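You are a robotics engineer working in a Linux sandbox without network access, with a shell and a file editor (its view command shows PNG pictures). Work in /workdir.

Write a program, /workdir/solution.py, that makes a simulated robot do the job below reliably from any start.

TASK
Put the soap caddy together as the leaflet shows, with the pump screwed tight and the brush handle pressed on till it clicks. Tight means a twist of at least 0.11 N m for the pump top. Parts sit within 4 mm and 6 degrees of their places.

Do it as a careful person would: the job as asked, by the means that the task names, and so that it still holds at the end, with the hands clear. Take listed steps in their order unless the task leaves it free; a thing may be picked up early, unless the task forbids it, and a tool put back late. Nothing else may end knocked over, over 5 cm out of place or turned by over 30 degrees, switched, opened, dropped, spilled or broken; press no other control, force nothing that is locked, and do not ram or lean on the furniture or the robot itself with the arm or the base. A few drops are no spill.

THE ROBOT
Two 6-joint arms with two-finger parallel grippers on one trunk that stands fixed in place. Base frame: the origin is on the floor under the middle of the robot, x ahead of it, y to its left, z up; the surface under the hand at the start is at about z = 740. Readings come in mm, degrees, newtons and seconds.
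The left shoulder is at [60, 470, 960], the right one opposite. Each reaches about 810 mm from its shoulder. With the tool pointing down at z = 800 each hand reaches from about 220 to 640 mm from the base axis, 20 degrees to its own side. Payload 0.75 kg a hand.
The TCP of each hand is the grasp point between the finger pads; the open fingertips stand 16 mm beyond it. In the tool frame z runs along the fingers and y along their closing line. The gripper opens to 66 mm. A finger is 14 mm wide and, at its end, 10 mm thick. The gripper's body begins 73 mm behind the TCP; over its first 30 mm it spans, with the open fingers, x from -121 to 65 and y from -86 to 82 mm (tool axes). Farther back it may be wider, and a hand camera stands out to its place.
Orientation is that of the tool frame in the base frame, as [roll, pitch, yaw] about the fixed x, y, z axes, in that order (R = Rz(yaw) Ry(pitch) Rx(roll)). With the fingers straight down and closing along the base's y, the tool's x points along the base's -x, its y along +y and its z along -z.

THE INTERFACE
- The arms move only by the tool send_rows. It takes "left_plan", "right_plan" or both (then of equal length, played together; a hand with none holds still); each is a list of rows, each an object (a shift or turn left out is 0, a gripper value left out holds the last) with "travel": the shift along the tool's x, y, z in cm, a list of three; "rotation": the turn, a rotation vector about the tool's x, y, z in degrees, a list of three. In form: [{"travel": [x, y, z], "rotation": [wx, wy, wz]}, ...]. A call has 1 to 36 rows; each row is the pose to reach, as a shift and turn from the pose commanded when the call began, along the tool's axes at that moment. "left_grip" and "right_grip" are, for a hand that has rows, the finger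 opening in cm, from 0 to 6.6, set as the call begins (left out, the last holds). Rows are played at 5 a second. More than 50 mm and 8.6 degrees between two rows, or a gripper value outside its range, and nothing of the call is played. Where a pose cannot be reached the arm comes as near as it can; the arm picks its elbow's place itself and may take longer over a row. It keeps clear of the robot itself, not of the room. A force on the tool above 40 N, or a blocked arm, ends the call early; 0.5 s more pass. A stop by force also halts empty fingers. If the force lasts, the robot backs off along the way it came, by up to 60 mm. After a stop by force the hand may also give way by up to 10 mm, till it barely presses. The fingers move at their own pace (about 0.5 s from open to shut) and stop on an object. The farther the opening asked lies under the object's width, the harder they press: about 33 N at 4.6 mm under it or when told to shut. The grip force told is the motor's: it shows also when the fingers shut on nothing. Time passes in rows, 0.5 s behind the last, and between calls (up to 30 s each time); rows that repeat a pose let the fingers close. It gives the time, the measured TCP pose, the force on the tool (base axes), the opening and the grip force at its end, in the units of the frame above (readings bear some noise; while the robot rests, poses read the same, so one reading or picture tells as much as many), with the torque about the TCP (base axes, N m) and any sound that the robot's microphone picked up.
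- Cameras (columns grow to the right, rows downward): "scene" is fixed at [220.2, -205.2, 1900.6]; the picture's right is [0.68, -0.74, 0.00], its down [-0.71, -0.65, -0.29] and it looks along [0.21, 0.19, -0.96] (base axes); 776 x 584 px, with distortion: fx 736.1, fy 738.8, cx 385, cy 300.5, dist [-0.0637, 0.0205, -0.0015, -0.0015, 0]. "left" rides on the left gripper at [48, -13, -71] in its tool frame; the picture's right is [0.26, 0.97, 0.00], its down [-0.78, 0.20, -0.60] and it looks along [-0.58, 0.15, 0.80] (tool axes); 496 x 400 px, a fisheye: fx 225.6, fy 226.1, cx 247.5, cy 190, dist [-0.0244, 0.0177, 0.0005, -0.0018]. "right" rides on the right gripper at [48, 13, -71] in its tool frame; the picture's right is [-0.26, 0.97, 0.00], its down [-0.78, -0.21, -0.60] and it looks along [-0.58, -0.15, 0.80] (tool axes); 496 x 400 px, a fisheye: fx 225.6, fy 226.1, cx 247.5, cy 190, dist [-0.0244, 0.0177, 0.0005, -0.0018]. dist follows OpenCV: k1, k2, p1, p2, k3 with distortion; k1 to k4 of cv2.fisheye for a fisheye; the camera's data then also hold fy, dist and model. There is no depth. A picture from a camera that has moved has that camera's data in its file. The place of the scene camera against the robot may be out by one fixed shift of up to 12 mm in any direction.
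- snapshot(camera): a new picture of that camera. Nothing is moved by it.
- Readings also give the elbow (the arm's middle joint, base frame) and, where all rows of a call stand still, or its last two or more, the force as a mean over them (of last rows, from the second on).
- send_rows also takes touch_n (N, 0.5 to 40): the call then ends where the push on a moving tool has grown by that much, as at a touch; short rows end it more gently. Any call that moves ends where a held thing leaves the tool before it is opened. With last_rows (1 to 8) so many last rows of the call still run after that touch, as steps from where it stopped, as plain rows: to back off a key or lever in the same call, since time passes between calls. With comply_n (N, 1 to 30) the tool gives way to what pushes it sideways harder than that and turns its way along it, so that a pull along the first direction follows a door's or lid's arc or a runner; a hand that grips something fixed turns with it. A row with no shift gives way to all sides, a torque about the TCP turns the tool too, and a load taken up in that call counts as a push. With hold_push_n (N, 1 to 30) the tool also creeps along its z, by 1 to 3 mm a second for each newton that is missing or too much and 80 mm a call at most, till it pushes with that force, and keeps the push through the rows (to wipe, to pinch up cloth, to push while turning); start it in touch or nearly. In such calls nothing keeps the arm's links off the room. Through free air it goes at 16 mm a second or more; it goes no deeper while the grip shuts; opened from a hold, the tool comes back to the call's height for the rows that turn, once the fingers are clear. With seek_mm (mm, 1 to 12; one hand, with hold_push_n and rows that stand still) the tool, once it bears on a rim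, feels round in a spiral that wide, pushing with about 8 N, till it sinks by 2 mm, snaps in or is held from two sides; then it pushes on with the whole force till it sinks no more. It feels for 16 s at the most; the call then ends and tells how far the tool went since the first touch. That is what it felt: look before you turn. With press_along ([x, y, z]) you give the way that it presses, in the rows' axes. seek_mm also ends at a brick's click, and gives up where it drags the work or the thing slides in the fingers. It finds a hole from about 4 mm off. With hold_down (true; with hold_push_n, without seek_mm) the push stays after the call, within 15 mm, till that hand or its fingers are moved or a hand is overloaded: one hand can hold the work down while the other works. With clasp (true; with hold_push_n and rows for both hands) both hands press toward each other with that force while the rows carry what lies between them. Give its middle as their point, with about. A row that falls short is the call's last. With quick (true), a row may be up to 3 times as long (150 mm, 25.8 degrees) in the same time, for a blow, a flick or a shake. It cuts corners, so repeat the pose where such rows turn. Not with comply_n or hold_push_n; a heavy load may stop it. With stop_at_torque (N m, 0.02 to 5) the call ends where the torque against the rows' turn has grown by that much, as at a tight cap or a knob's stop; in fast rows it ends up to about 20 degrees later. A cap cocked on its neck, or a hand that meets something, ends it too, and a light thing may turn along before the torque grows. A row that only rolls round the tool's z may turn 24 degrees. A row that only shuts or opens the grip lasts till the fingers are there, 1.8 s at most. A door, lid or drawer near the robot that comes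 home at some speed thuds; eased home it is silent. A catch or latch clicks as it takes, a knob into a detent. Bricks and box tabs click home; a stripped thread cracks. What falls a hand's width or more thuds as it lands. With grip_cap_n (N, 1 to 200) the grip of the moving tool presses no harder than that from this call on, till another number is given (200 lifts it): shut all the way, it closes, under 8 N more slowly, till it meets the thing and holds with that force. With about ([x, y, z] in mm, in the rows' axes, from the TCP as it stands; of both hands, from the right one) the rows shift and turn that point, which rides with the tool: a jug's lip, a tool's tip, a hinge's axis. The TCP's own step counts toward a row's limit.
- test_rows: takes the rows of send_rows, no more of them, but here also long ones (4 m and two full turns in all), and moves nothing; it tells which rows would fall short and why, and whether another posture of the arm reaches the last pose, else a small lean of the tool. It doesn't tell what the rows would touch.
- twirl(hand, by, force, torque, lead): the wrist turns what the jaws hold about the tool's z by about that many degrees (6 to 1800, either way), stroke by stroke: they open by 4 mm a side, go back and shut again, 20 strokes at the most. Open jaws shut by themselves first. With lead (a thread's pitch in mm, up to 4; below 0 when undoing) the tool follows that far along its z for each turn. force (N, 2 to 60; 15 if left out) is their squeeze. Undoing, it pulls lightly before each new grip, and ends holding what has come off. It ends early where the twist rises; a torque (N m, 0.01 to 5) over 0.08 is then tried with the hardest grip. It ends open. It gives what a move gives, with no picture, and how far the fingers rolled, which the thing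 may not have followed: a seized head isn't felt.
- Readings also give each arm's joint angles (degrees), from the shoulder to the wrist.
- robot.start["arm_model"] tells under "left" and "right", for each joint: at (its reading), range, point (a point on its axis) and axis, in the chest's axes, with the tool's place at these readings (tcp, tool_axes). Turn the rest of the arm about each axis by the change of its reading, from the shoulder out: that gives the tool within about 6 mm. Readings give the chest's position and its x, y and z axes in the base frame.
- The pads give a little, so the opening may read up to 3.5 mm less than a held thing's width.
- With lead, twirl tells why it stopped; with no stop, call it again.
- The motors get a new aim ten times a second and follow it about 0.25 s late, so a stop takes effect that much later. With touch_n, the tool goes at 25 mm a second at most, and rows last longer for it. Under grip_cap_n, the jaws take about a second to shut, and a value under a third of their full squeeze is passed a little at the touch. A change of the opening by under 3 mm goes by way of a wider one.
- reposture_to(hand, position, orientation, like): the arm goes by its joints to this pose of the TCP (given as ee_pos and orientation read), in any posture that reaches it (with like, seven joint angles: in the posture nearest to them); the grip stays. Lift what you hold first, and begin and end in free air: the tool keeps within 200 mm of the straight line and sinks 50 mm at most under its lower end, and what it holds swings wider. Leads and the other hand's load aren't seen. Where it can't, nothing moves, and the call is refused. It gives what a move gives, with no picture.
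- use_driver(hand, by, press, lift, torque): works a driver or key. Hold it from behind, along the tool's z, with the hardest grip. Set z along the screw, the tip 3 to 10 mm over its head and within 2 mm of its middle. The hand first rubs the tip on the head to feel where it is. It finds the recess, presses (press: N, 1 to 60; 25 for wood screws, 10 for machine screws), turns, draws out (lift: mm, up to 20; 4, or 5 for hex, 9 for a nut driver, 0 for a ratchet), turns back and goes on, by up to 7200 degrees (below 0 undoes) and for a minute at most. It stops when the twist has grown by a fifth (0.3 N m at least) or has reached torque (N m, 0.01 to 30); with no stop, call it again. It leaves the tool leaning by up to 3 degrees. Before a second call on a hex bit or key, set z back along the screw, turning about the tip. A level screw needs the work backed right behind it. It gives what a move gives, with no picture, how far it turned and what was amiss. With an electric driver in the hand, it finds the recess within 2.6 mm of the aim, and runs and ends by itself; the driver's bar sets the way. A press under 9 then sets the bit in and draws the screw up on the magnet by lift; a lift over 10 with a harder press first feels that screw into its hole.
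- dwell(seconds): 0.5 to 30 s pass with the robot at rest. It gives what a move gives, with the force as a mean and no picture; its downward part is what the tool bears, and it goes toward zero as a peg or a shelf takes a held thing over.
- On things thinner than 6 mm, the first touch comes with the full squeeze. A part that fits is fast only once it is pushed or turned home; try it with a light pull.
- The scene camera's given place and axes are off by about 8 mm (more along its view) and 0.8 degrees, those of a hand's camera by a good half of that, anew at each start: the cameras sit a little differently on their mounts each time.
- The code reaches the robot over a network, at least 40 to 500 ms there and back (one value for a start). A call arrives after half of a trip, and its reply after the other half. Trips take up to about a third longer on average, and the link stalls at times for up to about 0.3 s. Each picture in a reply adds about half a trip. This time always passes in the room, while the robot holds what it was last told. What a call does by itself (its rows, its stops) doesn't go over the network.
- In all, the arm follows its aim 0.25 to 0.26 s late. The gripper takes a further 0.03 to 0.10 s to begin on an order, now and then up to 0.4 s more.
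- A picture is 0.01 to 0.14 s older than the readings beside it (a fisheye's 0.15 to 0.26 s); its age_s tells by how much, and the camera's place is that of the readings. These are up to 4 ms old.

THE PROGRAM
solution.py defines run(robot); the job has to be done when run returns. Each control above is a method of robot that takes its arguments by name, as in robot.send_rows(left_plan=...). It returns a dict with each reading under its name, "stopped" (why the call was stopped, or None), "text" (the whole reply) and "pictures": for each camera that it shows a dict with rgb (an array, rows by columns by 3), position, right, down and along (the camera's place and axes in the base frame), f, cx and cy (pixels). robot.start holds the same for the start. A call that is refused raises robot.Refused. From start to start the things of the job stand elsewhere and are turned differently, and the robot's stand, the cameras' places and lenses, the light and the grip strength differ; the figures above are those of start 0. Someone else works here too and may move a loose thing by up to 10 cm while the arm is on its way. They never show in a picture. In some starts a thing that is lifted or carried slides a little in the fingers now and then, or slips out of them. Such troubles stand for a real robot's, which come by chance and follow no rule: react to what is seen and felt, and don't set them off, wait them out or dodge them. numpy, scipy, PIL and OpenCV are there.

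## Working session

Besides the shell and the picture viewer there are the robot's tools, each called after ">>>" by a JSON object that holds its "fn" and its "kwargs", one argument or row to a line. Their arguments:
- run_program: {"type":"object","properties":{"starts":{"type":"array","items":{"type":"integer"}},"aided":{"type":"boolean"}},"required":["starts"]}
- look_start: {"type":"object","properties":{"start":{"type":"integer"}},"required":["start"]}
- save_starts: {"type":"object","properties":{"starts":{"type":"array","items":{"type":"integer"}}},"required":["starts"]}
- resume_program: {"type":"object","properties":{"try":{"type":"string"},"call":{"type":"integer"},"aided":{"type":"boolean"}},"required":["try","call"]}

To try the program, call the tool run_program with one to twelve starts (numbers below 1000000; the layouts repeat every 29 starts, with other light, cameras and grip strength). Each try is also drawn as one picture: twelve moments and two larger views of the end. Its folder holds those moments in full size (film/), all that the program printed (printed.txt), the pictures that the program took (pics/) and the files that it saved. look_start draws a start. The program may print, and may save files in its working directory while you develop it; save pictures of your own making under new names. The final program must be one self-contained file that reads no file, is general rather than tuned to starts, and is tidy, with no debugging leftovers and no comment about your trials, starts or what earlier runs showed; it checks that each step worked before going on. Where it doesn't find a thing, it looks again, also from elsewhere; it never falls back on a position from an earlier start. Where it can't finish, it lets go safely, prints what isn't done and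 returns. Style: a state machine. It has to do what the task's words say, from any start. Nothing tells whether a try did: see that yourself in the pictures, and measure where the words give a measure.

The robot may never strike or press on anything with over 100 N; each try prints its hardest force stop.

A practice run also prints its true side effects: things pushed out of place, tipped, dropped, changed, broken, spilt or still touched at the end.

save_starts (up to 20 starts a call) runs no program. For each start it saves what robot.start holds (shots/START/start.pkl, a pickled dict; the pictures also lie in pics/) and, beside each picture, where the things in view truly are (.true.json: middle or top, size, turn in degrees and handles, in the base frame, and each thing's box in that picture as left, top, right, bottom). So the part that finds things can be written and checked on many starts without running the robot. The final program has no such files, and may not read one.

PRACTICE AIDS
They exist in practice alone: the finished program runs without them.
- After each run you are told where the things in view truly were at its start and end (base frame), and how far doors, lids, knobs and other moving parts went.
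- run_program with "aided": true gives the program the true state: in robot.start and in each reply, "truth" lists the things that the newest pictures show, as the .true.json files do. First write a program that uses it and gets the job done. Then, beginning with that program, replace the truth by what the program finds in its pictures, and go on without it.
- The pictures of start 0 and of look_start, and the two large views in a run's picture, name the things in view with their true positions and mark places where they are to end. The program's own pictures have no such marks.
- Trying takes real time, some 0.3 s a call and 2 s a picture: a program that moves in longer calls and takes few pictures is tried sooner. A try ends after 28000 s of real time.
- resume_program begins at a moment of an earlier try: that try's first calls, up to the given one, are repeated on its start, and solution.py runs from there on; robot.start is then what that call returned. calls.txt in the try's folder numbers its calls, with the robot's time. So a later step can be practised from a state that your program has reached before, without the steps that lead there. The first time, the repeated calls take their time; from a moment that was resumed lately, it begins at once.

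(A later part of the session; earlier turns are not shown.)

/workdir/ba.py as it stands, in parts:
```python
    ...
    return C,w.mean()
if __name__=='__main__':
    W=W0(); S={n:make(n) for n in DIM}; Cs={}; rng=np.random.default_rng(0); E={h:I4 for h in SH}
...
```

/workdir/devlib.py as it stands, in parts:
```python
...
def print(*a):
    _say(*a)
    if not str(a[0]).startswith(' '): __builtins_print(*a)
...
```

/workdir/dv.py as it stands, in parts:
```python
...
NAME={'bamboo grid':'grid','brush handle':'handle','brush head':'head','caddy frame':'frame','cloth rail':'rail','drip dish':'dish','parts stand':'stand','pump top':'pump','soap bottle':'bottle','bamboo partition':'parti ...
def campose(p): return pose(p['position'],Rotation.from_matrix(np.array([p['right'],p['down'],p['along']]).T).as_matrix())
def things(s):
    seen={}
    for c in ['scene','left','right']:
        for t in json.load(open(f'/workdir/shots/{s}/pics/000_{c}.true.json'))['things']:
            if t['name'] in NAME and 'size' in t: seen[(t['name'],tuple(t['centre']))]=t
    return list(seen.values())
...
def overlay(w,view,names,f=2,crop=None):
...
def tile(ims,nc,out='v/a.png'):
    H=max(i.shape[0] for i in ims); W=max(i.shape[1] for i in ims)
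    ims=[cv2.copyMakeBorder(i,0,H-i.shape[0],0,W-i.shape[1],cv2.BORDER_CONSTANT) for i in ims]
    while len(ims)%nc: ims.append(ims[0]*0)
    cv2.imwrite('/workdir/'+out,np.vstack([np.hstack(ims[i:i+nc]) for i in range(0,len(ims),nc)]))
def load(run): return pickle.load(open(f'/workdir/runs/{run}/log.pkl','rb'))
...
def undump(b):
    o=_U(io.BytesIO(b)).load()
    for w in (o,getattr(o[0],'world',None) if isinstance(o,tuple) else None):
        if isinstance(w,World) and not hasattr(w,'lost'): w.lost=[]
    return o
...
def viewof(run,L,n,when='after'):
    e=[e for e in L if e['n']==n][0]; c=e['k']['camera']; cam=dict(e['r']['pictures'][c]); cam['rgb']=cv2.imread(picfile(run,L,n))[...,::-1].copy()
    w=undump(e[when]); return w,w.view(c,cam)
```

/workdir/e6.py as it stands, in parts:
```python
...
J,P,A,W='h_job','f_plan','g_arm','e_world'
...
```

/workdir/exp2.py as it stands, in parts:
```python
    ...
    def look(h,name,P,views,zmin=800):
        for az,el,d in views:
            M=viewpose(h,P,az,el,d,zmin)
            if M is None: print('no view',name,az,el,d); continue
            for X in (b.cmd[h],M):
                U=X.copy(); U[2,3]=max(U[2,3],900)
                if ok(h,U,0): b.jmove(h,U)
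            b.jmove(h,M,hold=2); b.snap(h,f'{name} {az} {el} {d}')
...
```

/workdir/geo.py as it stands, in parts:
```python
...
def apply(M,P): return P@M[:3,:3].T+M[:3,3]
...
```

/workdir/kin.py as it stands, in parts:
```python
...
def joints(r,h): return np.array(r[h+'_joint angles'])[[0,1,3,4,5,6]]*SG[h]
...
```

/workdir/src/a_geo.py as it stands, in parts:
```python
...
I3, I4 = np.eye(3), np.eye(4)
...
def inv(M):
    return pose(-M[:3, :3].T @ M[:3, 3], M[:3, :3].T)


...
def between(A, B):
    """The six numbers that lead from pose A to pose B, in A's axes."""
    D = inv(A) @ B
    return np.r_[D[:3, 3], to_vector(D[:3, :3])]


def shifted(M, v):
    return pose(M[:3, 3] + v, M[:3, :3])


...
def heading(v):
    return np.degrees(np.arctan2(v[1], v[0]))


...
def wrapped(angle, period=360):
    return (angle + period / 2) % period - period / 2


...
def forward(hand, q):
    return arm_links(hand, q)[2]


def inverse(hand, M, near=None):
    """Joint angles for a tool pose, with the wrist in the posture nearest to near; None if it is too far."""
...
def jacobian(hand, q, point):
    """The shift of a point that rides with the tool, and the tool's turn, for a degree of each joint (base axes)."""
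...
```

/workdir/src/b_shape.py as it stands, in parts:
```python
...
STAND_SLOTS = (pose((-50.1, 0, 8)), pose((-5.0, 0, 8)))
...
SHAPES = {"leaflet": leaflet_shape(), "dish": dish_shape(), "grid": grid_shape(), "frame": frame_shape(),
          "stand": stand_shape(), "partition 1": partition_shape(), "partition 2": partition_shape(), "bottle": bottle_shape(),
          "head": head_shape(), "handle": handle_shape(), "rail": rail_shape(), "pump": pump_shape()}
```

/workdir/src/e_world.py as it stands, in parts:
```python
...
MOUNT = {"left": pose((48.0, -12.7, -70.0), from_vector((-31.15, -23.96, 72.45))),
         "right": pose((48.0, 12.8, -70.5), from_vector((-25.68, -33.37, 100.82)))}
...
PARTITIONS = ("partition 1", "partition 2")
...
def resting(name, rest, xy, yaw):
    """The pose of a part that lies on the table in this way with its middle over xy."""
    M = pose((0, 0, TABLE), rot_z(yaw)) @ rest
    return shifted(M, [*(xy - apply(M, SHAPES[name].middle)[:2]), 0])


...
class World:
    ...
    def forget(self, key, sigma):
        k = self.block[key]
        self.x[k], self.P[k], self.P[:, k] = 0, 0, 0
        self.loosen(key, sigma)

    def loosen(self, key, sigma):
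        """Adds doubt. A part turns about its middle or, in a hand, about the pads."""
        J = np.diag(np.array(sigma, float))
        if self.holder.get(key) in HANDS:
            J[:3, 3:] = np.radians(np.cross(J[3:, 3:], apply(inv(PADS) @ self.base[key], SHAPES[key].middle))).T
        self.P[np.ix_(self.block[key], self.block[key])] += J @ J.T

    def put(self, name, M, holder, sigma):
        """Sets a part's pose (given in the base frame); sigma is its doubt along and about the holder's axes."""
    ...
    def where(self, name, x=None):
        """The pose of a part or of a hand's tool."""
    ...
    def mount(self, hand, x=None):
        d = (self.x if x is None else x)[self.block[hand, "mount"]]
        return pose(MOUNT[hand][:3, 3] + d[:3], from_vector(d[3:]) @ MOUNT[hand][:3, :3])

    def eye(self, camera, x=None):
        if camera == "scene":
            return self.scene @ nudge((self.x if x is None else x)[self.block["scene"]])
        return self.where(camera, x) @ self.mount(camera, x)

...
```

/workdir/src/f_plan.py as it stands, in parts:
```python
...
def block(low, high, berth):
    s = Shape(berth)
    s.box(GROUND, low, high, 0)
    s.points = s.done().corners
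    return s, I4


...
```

```bash
cd /workdir; export OMP_NUM_THREADS=1 OPENBLAS_NUM_THREADS=1; cat > t.py <<'E'
from dv import *
R='037_start5156'
L=load(R)['log']; ims=[]
for n,first in ((33,['grid']),(42,['stand']),(46,['dish'])):
    w,v=viewof(R,L,n,'before'); h=v.camera
    names=[m for m in w.base if m!='leaflet']
    ims.append(overlay(w,v,names+['leaflet'],1.25))
    E0=w.eye(h); T0=w.where(h)
    for s in (1,):
        w.loosen((h,'play'),[1.5,1.5,1.5,2,2,2])
        print(n,w.look(v,first),w.notes)
        print(w.look(v,first),w.notes)
    print(' play',w.x[w.block[h,'play']],'tool moved',between(T0,w.where(h)))
    ims.append(overlay(w,v,names+['leaflet'],1.25))
tile(ims[0::2]+ims[1::2],3)
E
python t.py
```

```text
33 {'grid': np.float64(0.9999999999999996), 'frame': np.float64(0.9873801287472168), 'stand': np.float64(0.988536757886752), 'partition 1': np.float64(1.0000000000000002)} ['grid 1.00/5', 'frame 0.99/8', 'stand 0.99/12', 'partition 1 1.00/12']
{'grid': np.float64(0.9994636964391568), 'frame': np.float64(0.9876489961589091), 'partition 1': np.float64(1.0000000000000002), 'stand': np.float64(0.9989800361318776)} ['grid 1.00/1', 'frame 0.99/2', 'partition 1 1.00/2', 'stand 1.00/1']
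 play [-0.66 -2.45  4.5  -0.59 -2.31  0.29] tool moved [ 8.09  3.76 -1.56  0.33 -0.57 -0.74]
42 {'stand': np.float64(0.9098018355367756), 'partition 2': np.float64(0.9708474684213609), 'partition 1': np.float64(0.987348095444638)} ['stand 0.91/9', 'partition 2 0.97/1', 'partition 1 0.99/1']
{'stand': np.float64(0.933973534953329), 'partition 2': np.float64(0.9686060820795652)} ['stand 0.93/1', 'partition 2 0.97/1']
 play [-1.43 -1.78  2.94 -0.59 -1.74 -2.98] tool moved [15.9   0.22 -9.72  1.63  1.06 -1.76]
46 {'dish': np.float64(0.7995559573104749), 'grid': np.float64(0.8332364414224573), 'stand': np.float64(0.40195595572639337), 'partition 1': np.float64(0.2971614112841183), 'bottle': np.float64(0.5328315249236193), 'partition 2': np.float64(0.21852926383756813)} ['dish 0.80/4', 'grid 0.83/15', 'stand 0.40/1', 'partition 1 0.30/7', 'bottle 0.53/1', 'partition 2 0.22/0']
{'dish': np.float64(0.7940120570482911), 'grid': np.float64(0.8551692374211495), 'stand': np.float64(0.4034728376384471), 'partition 1': np.float64(0.28569151165513434), 'bottle': np.float64(0.5414525812954071), 'pump': np.float64(0.11476949020100734), 'head': np.float64(0.33233940293534714), 'partition 2': np.float64(0.2074768028143425)} ['dish 0.79/0', 'grid 0.86/1', 'stand 0.40/1', 'partition 1 0.29/8', 'bottle 0.54/1', 'pump 0.11/0', 'head 0.33/0', 'partition 2 0.21/0']
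 play [ 0.97 -2.24  0.44 -4.48 -0.86 -0.31] tool moved [ 13.14  -0.34 -21.16  -1.83   4.57  -3.04]
```

View /workdir/v/a.png

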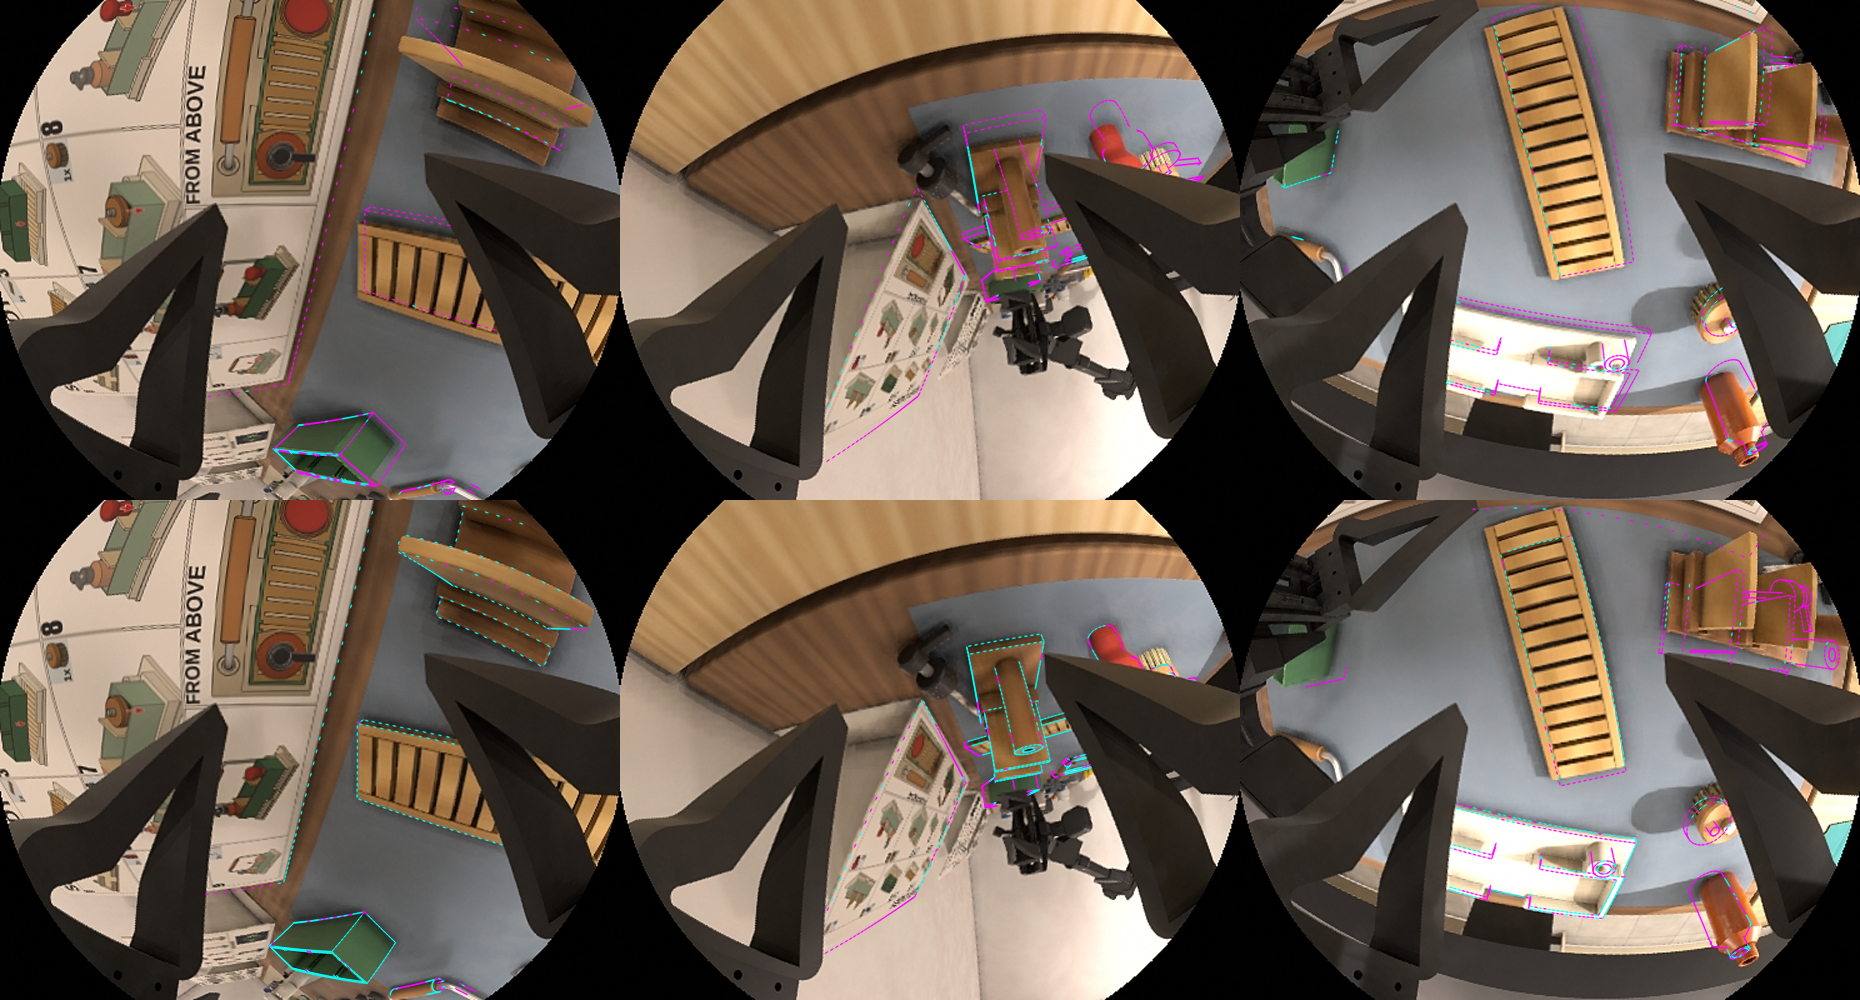

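```bash
cd /workdir; export OMP_NUM_THREADS=1 OPENBLAS_NUM_THREADS=1; cat > t.py <<'E'
from dv import *
R='037_start5156'
L=load(R)['log']; ims=[]
for e in L:
    if 'after' in e and e['n']<50:
        w=undump(e['after']); h=e['k']['camera']; k=w.block[h,'mount']
        print(e['n'],h,w.x[k],np.sqrt(np.diag(w.P)[k]), between(MOUNT[h], inv(forward(h,w.q[h]))@campose(e['r']['pictures'][h])))
for n in (5,12,14,16):
    w,v=viewof(R,L,n,'after'); h=v.camera
    ims.append(overlay(w,v,[h]+[m for m in w.base if m!='leaflet'],1.8))
tile(ims,2)
E
python t.py
```

```text
5 left [ 4.52 -0.31 -6.15 -0.23 -0.13  0.04] [0.26 0.41 0.43 0.2  0.21 0.19] [-0.96 -0.11  0.49 -0.04  0.02 -0.02]
7 left [ 4.79 -0.33 -5.86 -0.24 -0.38  0.04] [0.24 0.39 0.41 0.18 0.18 0.19] [-0.34 -0.95 -0.55 -0.05 -0.03 -0.06]
9 left [ 4.9  -0.34 -5.74 -0.26 -0.48  0.03] [0.22 0.35 0.4  0.16 0.16 0.18] [-0.42  0.36  0.76 -0.09  0.03 -0.02]
12 right [-5.73 -5.68  9.97  0.03 -0.12  0.17] [0.2  0.35 0.35 0.2  0.2  0.17] [ 0.57  0.26  0.29 -0.09 -0.02 -0.06]
14 right [-5.69 -5.8  10.04 -0.05 -0.19  0.13] [0.19 0.33 0.34 0.19 0.19 0.17] [ 0.25 -0.33 -0.4  -0.05  0.02 -0.07]
16 right [-5.58 -5.51 10.27  0.13 -0.35  0.22] [0.18 0.31 0.33 0.16 0.17 0.16] [ 0.2   0.55  0.34 -0.04 -0.06 -0.03]
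20 left [ 4.96 -0.15 -5.78 -0.15 -0.51  0.08] [0.22 0.34 0.39 0.15 0.15 0.18] [-0.63 -0.39  0.32 -0.04 -0.   -0.01]
22 left [ 5.04 -0.11 -5.72 -0.12 -0.58  0.09] [0.21 0.33 0.39 0.14 0.14 0.18] [-0.23 -1.02 -0.42 -0.05 -0.01 -0.05]
24 left [ 5.08 -0.11 -5.69 -0.13 -0.61  0.09] [0.2  0.32 0.38 0.13 0.13 0.18] [-0.63  0.71  0.63 -0.04  0.02 -0.06]
27 right [-5.57 -5.52 10.27  0.12 -0.35  0.22] [0.18 0.3  0.33 0.16 0.17 0.16] [ 0.68  0.03  0.01 -0.05  0.02 -0.02]
29 right [-5.59 -5.67 10.22  0.03 -0.32  0.17] [0.17 0.29 0.32 0.14 0.15 0.16] [ 0.34 -0.22 -0.63 -0.01  0.04 -0.03]
33 right [-5.56 -5.57 10.23  0.09 -0.39  0.2 ] [0.16 0.28 0.31 0.14 0.14 0.16] [-0.08  0.96  0.11  0.08 -0.02 -0.05]
34 left [ 5.09 -0.03 -5.68 -0.09 -0.62  0.12] [0.19 0.32 0.37 0.12 0.12 0.18] [-0.53 -0.77 -0.15 -0.03  0.05  0.01]
38 right [-5.5  -5.43 10.49  0.18 -0.47  0.25] [0.16 0.28 0.31 0.13 0.14 0.16] [-0.01  0.83  0.71  0.04 -0.03 -0.06]
42 right [-5.5  -5.45 10.5   0.16 -0.47  0.25] [0.16 0.27 0.3  0.13 0.13 0.16] [ 0.4   0.05  0.63  0.03 -0.06 -0.09]
43 left [ 5.22  0.1  -5.63 -0.02 -0.71  0.15] [0.18 0.3  0.34 0.11 0.11 0.18] [-1.15  0.3   0.02 -0.01  0.03  0.04]
46 right [-5.65 -5.46 10.28  0.12 -0.31  0.25] [0.15 0.26 0.3  0.12 0.12 0.16] [-0.89  0.29 -0.    0.02  0.08  0.05]
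```

View /workdir/v/a.png

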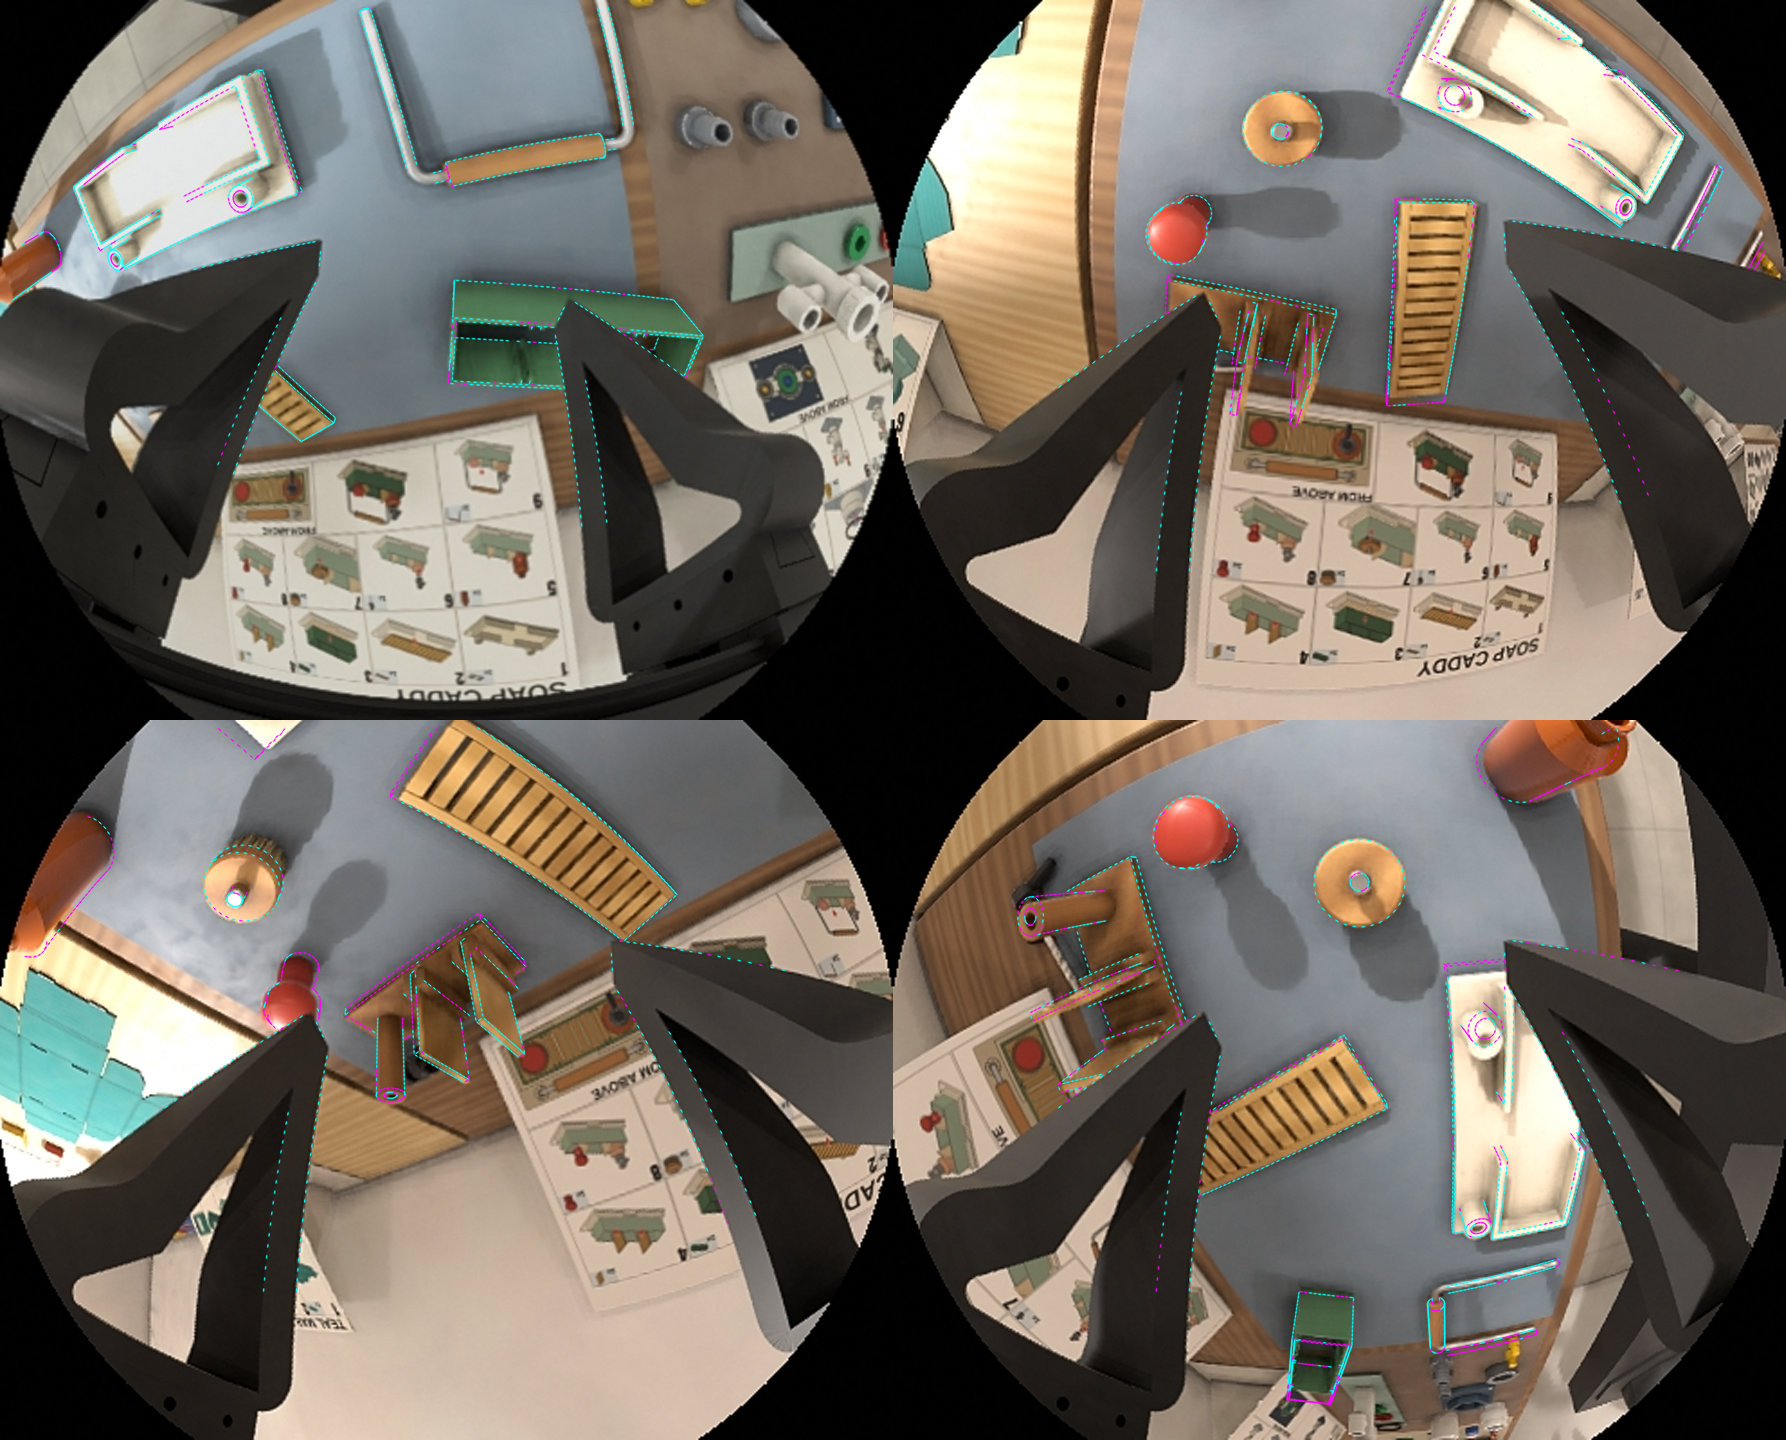

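```bash
cd /workdir; export OMP_NUM_THREADS=1 OPENBLAS_NUM_THREADS=1; cat src/d_view.py | sed -n '1,241p'
```

```text
from c_hand import *
# ---------------------------------------------------------------- pictures

# hue, its spread, then the ranges of saturation and of brightness against the mat's
COLOURS = {BAMBOO: (38, 9, 0.25, 1.1, 0.08, 9), GREEN: (115, 34, 0.17, 1.1, 0.08, 9), BROWN: (28, 8, 0.42, 1.1, 0.15, 1.7),
           ORANGE: (21, 7.5, 0.48, 1.1, 0.08, 9), RED: (5, 8, 0.35, 1.1, 0.08, 9), WOOD: (32, 8, 0.3, 0.9, 0.08, 9),
           BRISTLE: (42, 14, 0.2, 0.8, 0.2, 9)}
MAT = np.array([112.0, 121.0, 127.0])


def ramp(v, edge, width):
    return np.clip(0.5 + (v - edge) / width, 0, 1)


def likeness(raw, gain):
    """How well each pixel suits each material, from 0 to 1; gain balances the picture on the mat's colour."""
    rgb = raw * gain.astype(np.float32)
    glare, blank = ramp(raw.max(2), 240, 24), ramp(raw.min(2), 232, 24)
    hue, saturation, value = cv2.split(cv2.cvtColor(rgb, cv2.COLOR_RGB2HSV))
    value = value / MAT.max()
    warmth = np.log((rgb[..., 0] + 8) / (rgb[..., 2] + 8))
    like = {m: ramp(-np.abs(wrapped(hue - h)), -1.4 * dh - 10 * glare, dh) * ramp(saturation, s0 * (1 - 0.4 * glare), 0.12) * ramp(-saturation, -s1, 0.12)
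            * ramp(value, v0, 0.15) * ramp(-value, -v1, 0.4) for m, (h, dh, s0, s1, v0, v1) in COLOURS.items()}
    pale = ramp(-saturation, -0.3, 0.12)
    shaded = ramp(warmth, 0.1, 0.08) * ramp(-saturation, -0.42, 0.1) * ramp(-np.abs(hue - 40), -16, 10) * ramp(value, 0.38, 0.15) * ramp(-value, -1, 0.3)
    like[CREAM] = np.maximum(pale * np.maximum(ramp(warmth, 0.04, 0.1) * ramp(value, 0.8, 0.4), blank), shaded)
    like[WHITE] = np.maximum(pale * np.maximum(ramp(warmth, 0.0, 0.1) * ramp(value, 1.1, 0.3), blank), shaded)
    like[STEEL] = pale * np.maximum(ramp(warmth, -0.03, 0.08) * ramp(value, 0.35, 0.3), np.maximum(ramp(value, 1.45, 0.3), blank))
    like[BLACK] = like[ROBOT] = ramp(-value, -0.62, 0.25) * ramp(-saturation * np.maximum(value, 0.3), -0.14, 0.08)
    like[GROUND] = 0 * value
    return np.stack([like[m] for m in range(len(like))], -1).astype(np.float32)


def sampled(image, uv):
    uv = uv.astype(np.float32)
    return cv2.remap(image, uv[..., 0], uv[..., 1], cv2.INTER_LINEAR, borderMode=cv2.BORDER_REPLICATE)


def in_sight(cam, P, margin=4):
    """Pixels of points in the camera's frame, and which of them the picture covers."""
    uv = project(cam, P)
    height, width = cam["rgb"].shape[:2]
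    seen = (P[..., 2] > 0.3 * norm(P)) & (uv > margin).all(-1) & (uv < [width - 1 - margin, height - 1 - margin]).all(-1)
    if cam["model"] == "fisheye":
        seen &= norm(uv - [cam["cx"], cam["cy"]]) < width / 2 - 2 - margin
    return uv, seen


def cast_all(things, eye, rays):
    """How far rays from eye go among things (pairs of shape and pose), and the material that they meet."""
    far, what = np.full(len(rays), np.inf), np.zeros(len(rays), int)
    for shape, M in things:
        v = apply(M, shape.middle) - eye
        k = np.flatnonzero((v @ v - np.maximum(rays @ v, 0) ** 2 < shape.radius**2))
        if len(k):
            f, w = shape.cast(apply(inv(M), eye), rays[k] @ M[:3, :3])
            nearer = f < far[k]
            far[k[nearer]], what[k[nearer]] = f[nearer], w[nearer]
    return far, what


class Edges:
    """The visible edge points of a shape in a picture, each with the picture's edges nearby that might be it."""

    def __init__(self, view, shape, M, things, reach):
        """M is the shape's pose and things are all that can hide it, in the camera's frame."""
        points, stretches, smooth = shape.samples(inv(M)[:3, 3])
        lever, P, along = points - shape.middle, apply(M, points), stretches @ M[:3, :3].T
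        uv, seen = in_sight(view.cam, P)
        seen[seen] = cast_all(things, np.zeros(3), unit(P[seen]))[0] > norm(P[seen]) - 1.5
        lever, P, along, uv, smooth = lever[seen], P[seen], along[seen], uv[seen], smooth[seen]
        rate = np.stack([project(view.cam, P + 0.01 * e) - uv for e in I3], -1) / 0.01
        tangent = np.einsum("nij,nj->ni", rate, along)
        normal = unit(tangent)[:, ::-1] * [-1, 1]
        across = np.einsum("ni,nij->nj", normal, rate)
        pixel = across / norm(across)[:, None] ** 2
        sides = [cast_all(things, np.zeros(3), unit(P + u * 1.5 * pixel)) for u in SIDES]
        keep = (norm(tangent) > 0.5) & ~(smooth & (sides[0][1] == sides[1][1]))
        for far, what in sides:
            keep &= (far > norm(P) - 12) | ((what != ROBOT) & (far > norm(P) - 40))
        push = (across @ M[:3, :3])[keep]
        self.rates = np.c_[push, np.radians(np.cross(lever[keep], push))]
        self.uv, self.normal = uv[keep], normal[keep]
        self.length = np.minimum(norm(tangent[keep]), 12.0)
        self.noise, self.leeway = np.hypot(0.3, 0.12 * norm(push)), np.hypot(0.75, 0.5 * norm(push))
        self.telling = self.length * np.where(sides[0][1] == sides[1][1], 0.3, 1.0)[keep]
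        self.count = len(self.uv)
        if self.count:
            self._find(view, [what[keep] for _, what in sides], reach)

    def _find(self, view, materials, reach):
        d = np.arange(-2 * int(reach) - 6, 2 * int(reach) + 7) / 2
        line = self.uv[:, None] + d[None, :, None] * self.normal[:, None]
        side = (self.normal[:, ::-1] * [-1, 1])[:, None]
        strip = sum(sampled(view.rgb, line + o * side) for o in (-1, 0, 1)) / 3
        step = norm(strip[:, 2:] - strip[:, :-2]) / (strip[:, 1:-1].max(2) + 50)
        before, here, after = step[:, 2:-4], step[:, 3:-3], step[:, 4:-2]
        offset = d[4:-4] + 0.25 * (before - after) / np.minimum(before - 2 * here + after, -1e-6)
        score = ((here > before) & (here >= after)) * here**2 / (here**2 + 0.055**2)
        col, row = np.moveaxis(np.clip(np.rint(line).astype(int), 0, np.array(view.rgb.shape[1::-1]) - 1), -1, 0)
        a, b = (m[:, None] for m in materials)
        low, high = (row[:, :-8], col[:, :-8]), (row[:, 8:], col[:, 8:])
        suits_a = np.where(a == GROUND, 1 - 0.6 * view.like[(*low, b)], view.like[(*low, a)])
        suits_b = np.where(b == GROUND, 1 - 0.6 * view.like[(*high, a)], view.like[(*high, b)])
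        score = score * np.where(a == b, 0.1 + 0.7 * np.maximum(suits_a, suits_b), (0.2 + 0.8 * suits_a) * (0.2 + 0.8 * suits_b))
        best = np.argsort(-score, axis=1)[:, :5]
        self.score = np.take_along_axis(score, best, 1)
        self.offset = np.where(self.score > 0, np.take_along_axis(offset, best, 1), 99)

    def support(self, moves, blur):
        """For each move of the shape (six numbers), how well each candidate edge is met."""
        miss = self.offset - (moves @ self.rates.T)[..., None]
        return self.score * np.exp(-0.5 * (miss / np.hypot(blur, self.noise)[:, None]) ** 2)

    def share(self, move):
        """How much of the edges is met after a move, with leeway for the model's own errors."""
        miss = (self.offset - (self.rates @ move)[:, None]) / self.leeway[:, None]
        return np.minimum((self.score * np.exp(-0.5 * miss**2)).max(1) / 0.25, 1) @ self.telling / self.telling.sum()

    def worth(self, moves, blur):
        return np.log(1 + self.support(moves, blur).max(-1) / 0.15) @ self.length / 12

    def settle(self, moves, mean, spread, blurs, trust):
        """Slides each move onto the edges under a prior; gives the moves and the information in the edges."""
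        prior = np.linalg.inv(spread)
        for blur in blurs:
            met = self.support(moves, blur)
            sharp = met**2
            aim = (sharp * self.offset).sum(-1) / (sharp.sum(-1) + 1e-12)
            weight = met.max(-1) / (met.max(-1) + 0.15) * self.length * trust / (self.noise**2 + 0.25 * blur**2)
            information = np.einsum("kn,ni,nj->kij", weight, self.rates, self.rates)
            moves = np.linalg.solve(information + prior, ((weight * aim) @ self.rates + prior @ mean)[..., None])[..., 0]
        return moves, information


class View:
    """One picture with its colours balanced on the mat."""

    def __init__(self, camera, cam, eye, arms, gain):
        self.camera, self.cam, self.eye, self.arms = camera, cam, eye, arms
        ground = np.stack(np.meshgrid(np.arange(270.0, 620, 6), np.arange(-290.0, 300, 6), [TABLE]), -1).reshape(-1, 3)
        uv, seen = in_sight(cam, apply(inv(eye), ground))
        rgb = cam["rgb"][uv[seen, 1].astype(int), uv[seen, 0].astype(int)] + 1.0
        tint = rgb / rgb.mean(1, keepdims=True) * gain / gain.mean() - MAT / MAT.mean()
        mat = (norm(tint) < 0.1) & (rgb.mean(1) > 55) & (rgb.mean(1) < 200)
        if mat.sum() > 200:
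            cool = tint[:, 0] - tint[:, 2]
            mat &= cool < np.percentile(cool[mat], 25) + 0.06
            gain = MAT / np.median(rgb[mat], axis=0)
        self.gain = gain
        self.rgb = cam["rgb"].astype(np.float32)
        self.like = likeness(cv2.GaussianBlur(self.rgb, (0, 0), 0.6), gain)

    def discount(self, earlier, things):
        """Rules out the pixels that look as they did in an earlier picture of a fixed camera, but for where things lay then."""
        now, then = (cv2.GaussianBlur(view.rgb * view.gain.astype(np.float32), (0, 0), 1) for view in (self, earlier))
        same = ramp(-norm(now - then) / (then.max(2) + 30), -0.12, 0.08)
        covered = np.zeros(same.shape, np.uint8)
        for shape, M in things:
            cv2.fillConvexPoly(covered, cv2.convexHull(project(self.cam, apply(inv(self.eye) @ M, shape.corners)).astype(np.int32)), 1)
        self.like *= (1 - same * (1 - cv2.dilate(covered, np.ones((9, 9)))))[..., None]

    def evidence(self, points, materials, things):
        """How much the picture speaks for (1) or against (-1) each of a part's materials at each point, and which points it shows."""
        P = apply(inv(self.eye), points)
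        uv, seen = in_sight(self.cam, P, 1)
        col, row = np.rint(uv[seen]).astype(int).T
        first, which = np.unique(row // 2 * 1000 + col // 2, return_index=True, return_inverse=True)[1:]
        far, what = (a[which] for a in cast_all(things + self.arms, self.eye[:3, 3], unit(points[seen][first] - self.eye[:3, 3])))
        like = self.like[..., materials][row, col]
        taken = self.like[row, col, what] * (what != ROBOT)
        votes = np.zeros((len(points), len(materials)), np.float32)
        votes[seen] = np.maximum(like, 0.7 * like.max(1, keepdims=True)) * (2 - taken[:, None]) - 1
        seen[seen] = far > norm(P[seen]) - 2
        return votes * seen[:, None], seen

    def outline_match(self, shape, poses, shifts, things):
        """For each pose of a shape and each shift of it, how well its edges lie on the picture's."""
        smooth = cv2.GaussianBlur(self.rgb, (0, 0), 0.8)
        gx, gy = (np.gradient(smooth, axis=k) / (smooth.max(2, keepdims=True) + 50) for k in (1, 0))
        tensor = np.dstack([(gx * gx - gy * gy).sum(2), 2 * (gx * gy).sum(2)]) / ((gx * gx + gy * gy).sum(2, keepdims=True) + 0.025**2)
        tensor, back, scores = cv2.GaussianBlur(tensor, (0, 0), 2), inv(self.eye), []
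        things = [(thing, back @ M) for thing, M in things + self.arms]
        w = np.stack(np.meshgrid(*2 * [np.arange(-60, 61) / 50]), -1).reshape(-1, 2)
        depth = cast_all(things, np.zeros(3), np.c_[unit(w) * np.sin(norm(w))[:, None], np.cos(norm(w))])[0].reshape(121, 121)
        for M in poses:
            M = back @ M
            points, stretches, _ = shape.samples(inv(M)[:3, 3])
            P, along = apply(M, points), stretches @ M[:3, :3].T
            keep = cast_all([(shape, M)], np.zeros(3), unit(P))[0] > norm(P) - 1.5
            if not keep.any():
                scores.append(np.zeros(len(shifts)))
                continue
            P, along = P[keep], along[keep]
            tangent = (project(self.cam, P + 0.01 * along) - project(self.cam, P)) / 0.01
            tx, ty = unit(tangent).T
            P = (P + (shifts @ back[:3, :3].T)[:, None]).astype(np.float32)
            uv, seen = in_sight(self.cam, P)
            w = unit(P[..., :2]) * np.arccos(np.clip(unit(P)[..., 2:], 0.37, 1))
            seen &= depth[tuple(np.rint(60 + 50 * w[..., ::-1]).astype(int).transpose(2, 0, 1))] > norm(P) - 3
            length = np.minimum(norm(tangent), 12.0) * seen
            met = (sampled(tensor, uv) * np.c_[ty * ty - tx * tx, -2 * tx * ty]).sum(2)
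            scores.append((met * length).sum(1) / np.sqrt(length.sum(1) + 100))
        return np.array(scores)

    def search(self, eye, group, blockers, poses, radius, cell=2.0):
        """Slides each of the poses over the table within radius, matching the colours of the group's silhouette.

        The group is a list of shapes with their poses against its first. Gives (score, pose) for each pose.
        """
        main = group[0][0]
        centre = apply(poses[0], main.middle)
        half = int((main.radius * 1.25 + 22) / cell)
        span = np.arange(-half - int(radius / cell), half + int(radius / cell) + 1) * cell
        plane = centre + np.stack(np.meshgrid(span, span, [0.0]), -1)[:, :, 0]
        uv, seen = in_sight(self.cam, apply(inv(eye), plane), 1)
        rays = plane[::3, ::3] - eye[:3, 3]
        far, other = (a.reshape(rays.shape[:2]) for a in cast_all(blockers, eye[:3, 3], unit(rays).reshape(-1, 3)))
        free, other = (a.repeat(3, 0).repeat(3, 1)[:len(span), :len(span)] for a in (far > norm(rays), other))
        like = np.dstack([sampled(self.like[..., m], uv) for m in range(ROBOT + 1)])
        taken = np.take_along_axis(like, other[..., None], 2)[..., 0] * (other != ROBOT)
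        materials = {s[0] for shape, _ in group for s in shape.solids}
        evidence = {m: (2 * like[..., m] * (1 - taken) - 1) * (seen & free) for m in materials}
        found = []
        for M in poses:
            labels = np.zeros((2 * half + 1, 2 * half + 1), np.uint8)
            solids = [(s[0], apply(M @ place, s[1]) - eye[:3, 3]) for shape, place in group for s in shape.solids]
            for material, v in sorted(solids, key=lambda s: -norm(s[1]).max()):
                flat = eye[:2, 3] + v[:, :2] * (centre[2] - eye[2, 3]) / np.minimum(v[:, 2:], -20) - centre[:2]
                cv2.fillConvexPoly(labels, cv2.convexHull(np.rint((flat / cell + half) * 16).astype(np.int32)), material, shift=4)
            score, total = 0, 1e-6
            for m in materials:
                inside = (labels == m).astype(np.float32)
                band = cv2.dilate(inside, np.ones((9, 9))) * (labels == 0)
                weight = np.sqrt(inside.sum())
                template = weight * (inside / (inside.sum() + 1) - band / (band.sum() + 1))
                score, total = score + cv2.matchTemplate(evidence[m], template, cv2.TM_CCORR), total + 2 * weight
            _, best, _, at = cv2.minMaxLoc(score / total)
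            found.append((best, shifted(M, [*((np.array(at) - len(score) // 2) * cell), 0])))
        return sorted(found, key=lambda f: -f[0])
```

```bash
cd /workdir; cat src/a_geo.py | sed -n '1,177p'; python - <<'E'
from dv import *
print(things(5156)[0])
E
```

```text
"""Assembles the soap caddy with two arms.

One estimate (World) holds the pose of every part and the errors of the arms and cameras; each picture
refines it by fitting the parts' edges. The job itself is the state machine in Job.
Lengths are in mm, angles in degrees, poses are 4 x 4 matrices.
"""
import functools
import heapq
import itertools
from typing import NamedTuple

import cv2
import numpy as np
from scipy.ndimage import gaussian_filter
from scipy.spatial import ConvexHull
from scipy.spatial.transform import Rotation

TABLE = 740.0
HANDS = ("left", "right")
I3, I4 = np.eye(3), np.eye(4)
UP = np.array([0.0, 0.0, 1.0])
DOWN = np.diag([-1.0, 1.0, -1.0])


# ---------------------------------------------------------------- geometry

def rot(axis, angle):
    c, s = np.cos(np.radians(angle)), np.sin(np.radians(angle))
    i, j = (axis + 1) % 3, (axis + 2) % 3
    R = np.eye(3)
    R[i, i], R[i, j], R[j, i], R[j, j] = c, -s, s, c
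    return R


def rot_x(angle):
    return rot(0, angle)


def rot_y(angle):
    return rot(1, angle)


def rot_z(angle):
    return rot(2, angle)


def from_vector(w):
    return cv2.Rodrigues(np.radians(np.asarray(w, float)))[0]


def to_vector(R):
    return Rotation.from_matrix(R).as_rotvec(degrees=True)


def pose(p=(0, 0, 0), R=I3):
    M = np.eye(4)
    M[:3, :3], M[:3, 3] = R, p
    return M


def inv(M):
    return pose(-M[:3, :3].T @ M[:3, 3], M[:3, :3].T)


def apply(M, P):
    return np.asarray(P, float) @ M[:3, :3].T + M[:3, 3]


def nudge(d):
    """The pose of a shift and a rotation vector (six numbers)."""
    return pose(d[:3], from_vector(d[3:]))


def between(A, B):
    """The six numbers that lead from pose A to pose B, in A's axes."""
    D = inv(A) @ B
    return np.r_[D[:3, 3], to_vector(D[:3, :3])]


def shifted(M, v):
    return pose(M[:3, 3] + v, M[:3, :3])


def norm(v):
    return np.linalg.norm(v, axis=-1)


def unit(v):
    return v / (norm(v)[..., None] + 1e-12)


def angle_of(a, b):
    return np.degrees(np.arccos(np.clip(unit(a) @ unit(b), -1, 1)))


def heading(v):
    return np.degrees(np.arctan2(v[1], v[0]))


def both_ways(limit, step):
    return np.arange(-limit, limit + 1, step)


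def wrapped(angle, period=360):
    return (angle + period / 2) % period - period / 2


def aligning(a, b):
    """The shortest rotation that takes direction a to direction b."""
    return from_vector(unit(np.cross(a, b)) * angle_of(a, b))


def project(cam, P):
    """Pixels of points given in the camera's frame."""
    x, y, z, k = P[..., 0], P[..., 1], P[..., 2], cam["dist"]
    if cam["model"] == "fisheye":
        r = np.hypot(x, y) + 1e-9
        t = np.arctan2(r, z)
        s = t * (1 + t**2 * (k[0] + t**2 * (k[1] + t**2 * (k[2] + t**2 * k[3])))) / r
        u, v = x * s, y * s
    else:
        x, y = x / z, y / z
        r2 = x * x + y * y
        s = 1 + r2 * (k[0] + r2 * (k[1] + r2 * k[4]))
        u = x * s + 2 * k[2] * x * y + k[3] * (r2 + 2 * x * x)
        v = y * s + k[2] * (r2 + 2 * y * y) + 2 * k[3] * x * y
    return np.stack([cam["f"] * u + cam["cx"], cam["fy"] * v + cam["cy"]], -1)


# ---------------------------------------------------------------- the arms' kinematics

SHOULDER = {"left": np.array([60.0, 470.0, 960.0]), "right": np.array([60.0, -470.0, 960.0])}
JOINT_SIGN = {"left": np.array([-1.0, 1, 1, -1, 1, -1]), "right": np.ones(6)}
UPPER, UPPER_BEND, FOREARM, HAND = 305.85, 11.227, 300.0, 199.7
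JOINT_MIN = np.array([-170.0, -100, 25, -168, -100, -166])
JOINT_MAX = np.array([170.0, 68, 168, 168, 122, 166])


def arm_links(hand, q):
    """The elbow, the wrist and the tool's pose at joint angles q."""
    base = rot_z(q[0])
    fore = base @ rot_y(q[1] + q[2])
    R = fore @ rot_z(q[3]) @ rot_y(q[4]) @ rot_z(q[5])
    elbow = SHOULDER[hand] + UPPER * (base @ rot_y(q[1] + UPPER_BEND))[:, 2]
    wrist = elbow + FOREARM * fore[:, 2]
    return elbow, wrist, pose(wrist + HAND * R[:, 2], R)


def forward(hand, q):
    return arm_links(hand, q)[2]


def inverse(hand, M, near=None):
    """Joint angles for a tool pose, with the wrist in the posture nearest to near; None if it is too far."""
    w = M[:3, 3] - HAND * M[:3, 2] - SHOULDER[hand]
    d = norm(w)
    if not 40 < d < UPPER + FOREARM - 0.01:
        return None
    bend = np.degrees(np.arccos((d * d - UPPER**2 - FOREARM**2) / (2 * UPPER * FOREARM)))
    lift = np.degrees(np.arccos((UPPER**2 + d * d - FOREARM**2) / (2 * UPPER * d)))
    q = [heading(w), np.degrees(np.arccos(w[2] / d)) - lift - UPPER_BEND, bend + UPPER_BEND]
    W = (rot_z(q[0]) @ rot_y(q[1] + q[2])).T @ M[:3, :3]
    wrist = np.array([heading(W[:, 2]), np.degrees(np.arccos(np.clip(W[2, 2], -1, 1))), heading(W[2] * [-1, 1, 0])])
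    options = wrist, wrapped(wrist * [1, -1, 1] + [180, 0, 180])
    if near is None:
        return np.r_[q, options[int(abs(wrist[0]) > 90)]]
    return np.r_[q, min((near[3:] + wrapped(v - near[3:]) for v in options), key=lambda v: norm(v - near[3:]))]


def jacobian(hand, q, point):
    """The shift of a point that rides with the tool, and the tool's turn, for a degree of each joint (base axes)."""
    elbow, wrist, M = arm_links(hand, q)
    across, fore = rot_z(q[0])[:, 1], rot_z(q[0]) @ rot_y(q[1] + q[2]) @ rot_z(q[3])
    axes = np.array([UP, across, across, fore[:, 2], fore[:, 1], M[:3, 2]])
    pivots = np.array([SHOULDER[hand], SHOULDER[hand], elbow, wrist, wrist, wrist])
    return np.c_[np.radians(np.cross(axes, point - pivots)), axes].T

{'name': 'drip dish', 'centre': [316.0, -26.0, 758.0], 'size': [226.0, 104.0, 36.0], 'yaw': -95.0, 'tilt': 0, 'foot_top_z': [740.0, 776.0], 'box': [316, -59, 483, 70]}
```

```bash
cd /workdir; export OMP_NUM_THREADS=1 OPENBLAS_NUM_THREADS=1; cat > tc.py <<'E'
# tc.py run last : true camera poses of the early looks, from parts fixed at the truth
from dv import *
def truecams(R,last):
    D=load(R); L=D['log']; T={}
    for e in L:
        if e['n']<=last and e['r']:
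            for t in e['r'].get('truth',[]):
                n=NAME.get(t['name'])
                if n and 'size' in t and n not in('partition','pump'): T.setdefault(n,t)
    out=[]
    for e in L:
        if 'after' in e and e['n']<=last and e['k']['camera']!='scene':
            w,v=viewof(R,L,e['n']); h=v.camera
            old={n:w.where(n) for n in w.base}; shift=[]
            for n in list(w.base):
                if n in T:
                    M=old[n]; mid=apply(M,SHAPES[n].middle); d=np.r_[T[n]['centre'][:2]-mid[:2],0]
                    if n=='rail': w.lost.append(n); continue
                    yaw=heading(M[:3,0]); 
                    if n in('dish','grid','frame','stand'): yaw+=wrapped(T[n]['yaw']-yaw,90)
                    w.put(n,resting(n,I4,np.array(T[n]['centre'][:2]),yaw),None,[.3,.3,.1,.1,.1,.3]); shift.append(d)
            for p,slot in zip(PARTITIONS,STAND_SLOTS): w.put(p,w.where('stand')@slot,'stand',[.5,1,.2,.5,1.5,1])
            if 'pump' in w.base: w.lost.append('pump')
            w.forget((h,'mount'),[0]*6) if False else None
            x0=w.x.copy(); q0=w.joints(h); Mt=shifted(w.where(h),np.mean(shift,0)); w.x[w.block[h,'play']]+=inverse(h,Mt,q0)-q0
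            best=None
            for rep in range(3):
                for k in ((h,'play'),(h,'joints')): 
                    i=w.block[k]; w.P[i]=0; w.P[:,i]=0
                J=np.linalg.inv(jacobian(h,w.joints(h),w.eye(h)[:3,3]))*([3]*3+[.7]*3); i=w.block[h,'play']; w.P[np.ix_(i,i)]=J@J.T
                s=w.look(v)
            out.append((e['n'],h,w.q[h].copy(),w.eye(h),w.mount(h),dict(s)))
    return out
if __name__=='__main__':
    R=sys.argv[1]; out=truecams(R,int(sys.argv[2])); pickle.dump(out,open(f'/tmp/tc_{R}.pkl','wb'))
    for n,h,q,E,m,s in out:
        qt=inverse(h,E@inv(m),q); print(n,h[0],q.round(0),qt-q,' '.join(f'{v:.2f}' for v in s.values()))
E
python tc.py 037_start5156 46
```

```text
5 l [-39.  18.  85.  -0.  77.  -4.] [ 2.08  0.52 -0.99 -2.86  2.3   0.4 ] 0.89 0.96
7 l [-54.  33.  69.  23.  74. -81.] [ 1.6   0.88 -1.75 -2.46  3.21 -0.02] 0.95 1.00
9 l [-46.  29.  76.  13.  83.  43.] [ 2.01  0.48 -1.19 -2.93  2.56  0.43] 0.98 0.90 0.95 0.86 0.94
12 r [39. 18. 85. -0. 77.  5.] [ 0.12 -1.32  1.78  2.42 -3.52  2.97] 0.97 0.98 0.97 0.99 0.97 0.97 0.99
14 r [ 52.  33.  69. -22.  76.  79.] [ 0.23 -1.35  2.43  2.26 -3.51  3.47] 1.00 0.97 0.99 0.98 0.93
16 r [ 44.  29.  76. -12.  87. -47.] [ 0.07 -1.92  3.26  2.63 -4.49  2.85] 0.97 0.97 0.94 0.99 0.95 1.00 1.00 0.90
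20 l [-41.  18.  86.   3.  74.  -4.] [ 2.13  0.76 -1.38 -2.9   2.86  0.47] 0.89 0.96
22 l [-55.  32.  70.  23.  72. -83.] [ 1.71  1.17 -2.24 -2.72  3.62  0.06] 0.95 1.00
24 l [-47.  29.  76.  13.  83.  43.] [ 1.93  0.53 -1.33 -2.76  2.69  0.26] 0.98 0.90 0.96 0.85 0.94
27 r [39. 18. 85. -3. 78.  1.] [-0.   -1.44  2.05  2.7  -3.56  2.68] 0.97 0.96 0.96 1.00 0.96 1.00 0.99
29 r [ 53.  33.  70. -23.  76.  80.] [ 0.11 -1.66  2.87  2.59 -4.    3.23] 1.00 0.98 0.96 0.96 0.93
33 r [ 44.  53.  56. -43.  51. -52.] [-0.18 -2.4   4.63  1.18 -4.35  4.25] 0.99 1.00 1.00 1.00
34 l [-35.  36.  70. -18.  43.  38.] [ 1.47  2.43 -4.06 -3.25  4.41  0.17] 0.97 0.82
38 r [ 45.  29.  75. -13.  88. -47.] [ 0.1  -1.83  3.13  2.61 -4.37  2.89] 0.97 1.00 0.95 0.99 0.98 0.90 0.95 0.99
42 r [  -1.   48.   62.   32.   75. -105.] [-0.96 -0.57  1.25  2.45 -2.76  1.14] 0.94 0.97
43 l [-36.  57.  65.  78. -35.  37.] [ 1.54  0.61 -1.9  -1.09  2.19 -2.51] 0.82 0.98 0.93 0.98 0.96
46 r [  45.   45.   58.  -11.   65. -153.] [ 0.08 -2.86  5.63  1.77 -6.33  3.37] 0.82 1.00 0.96 0.99 0.96 0.99 0.94
```

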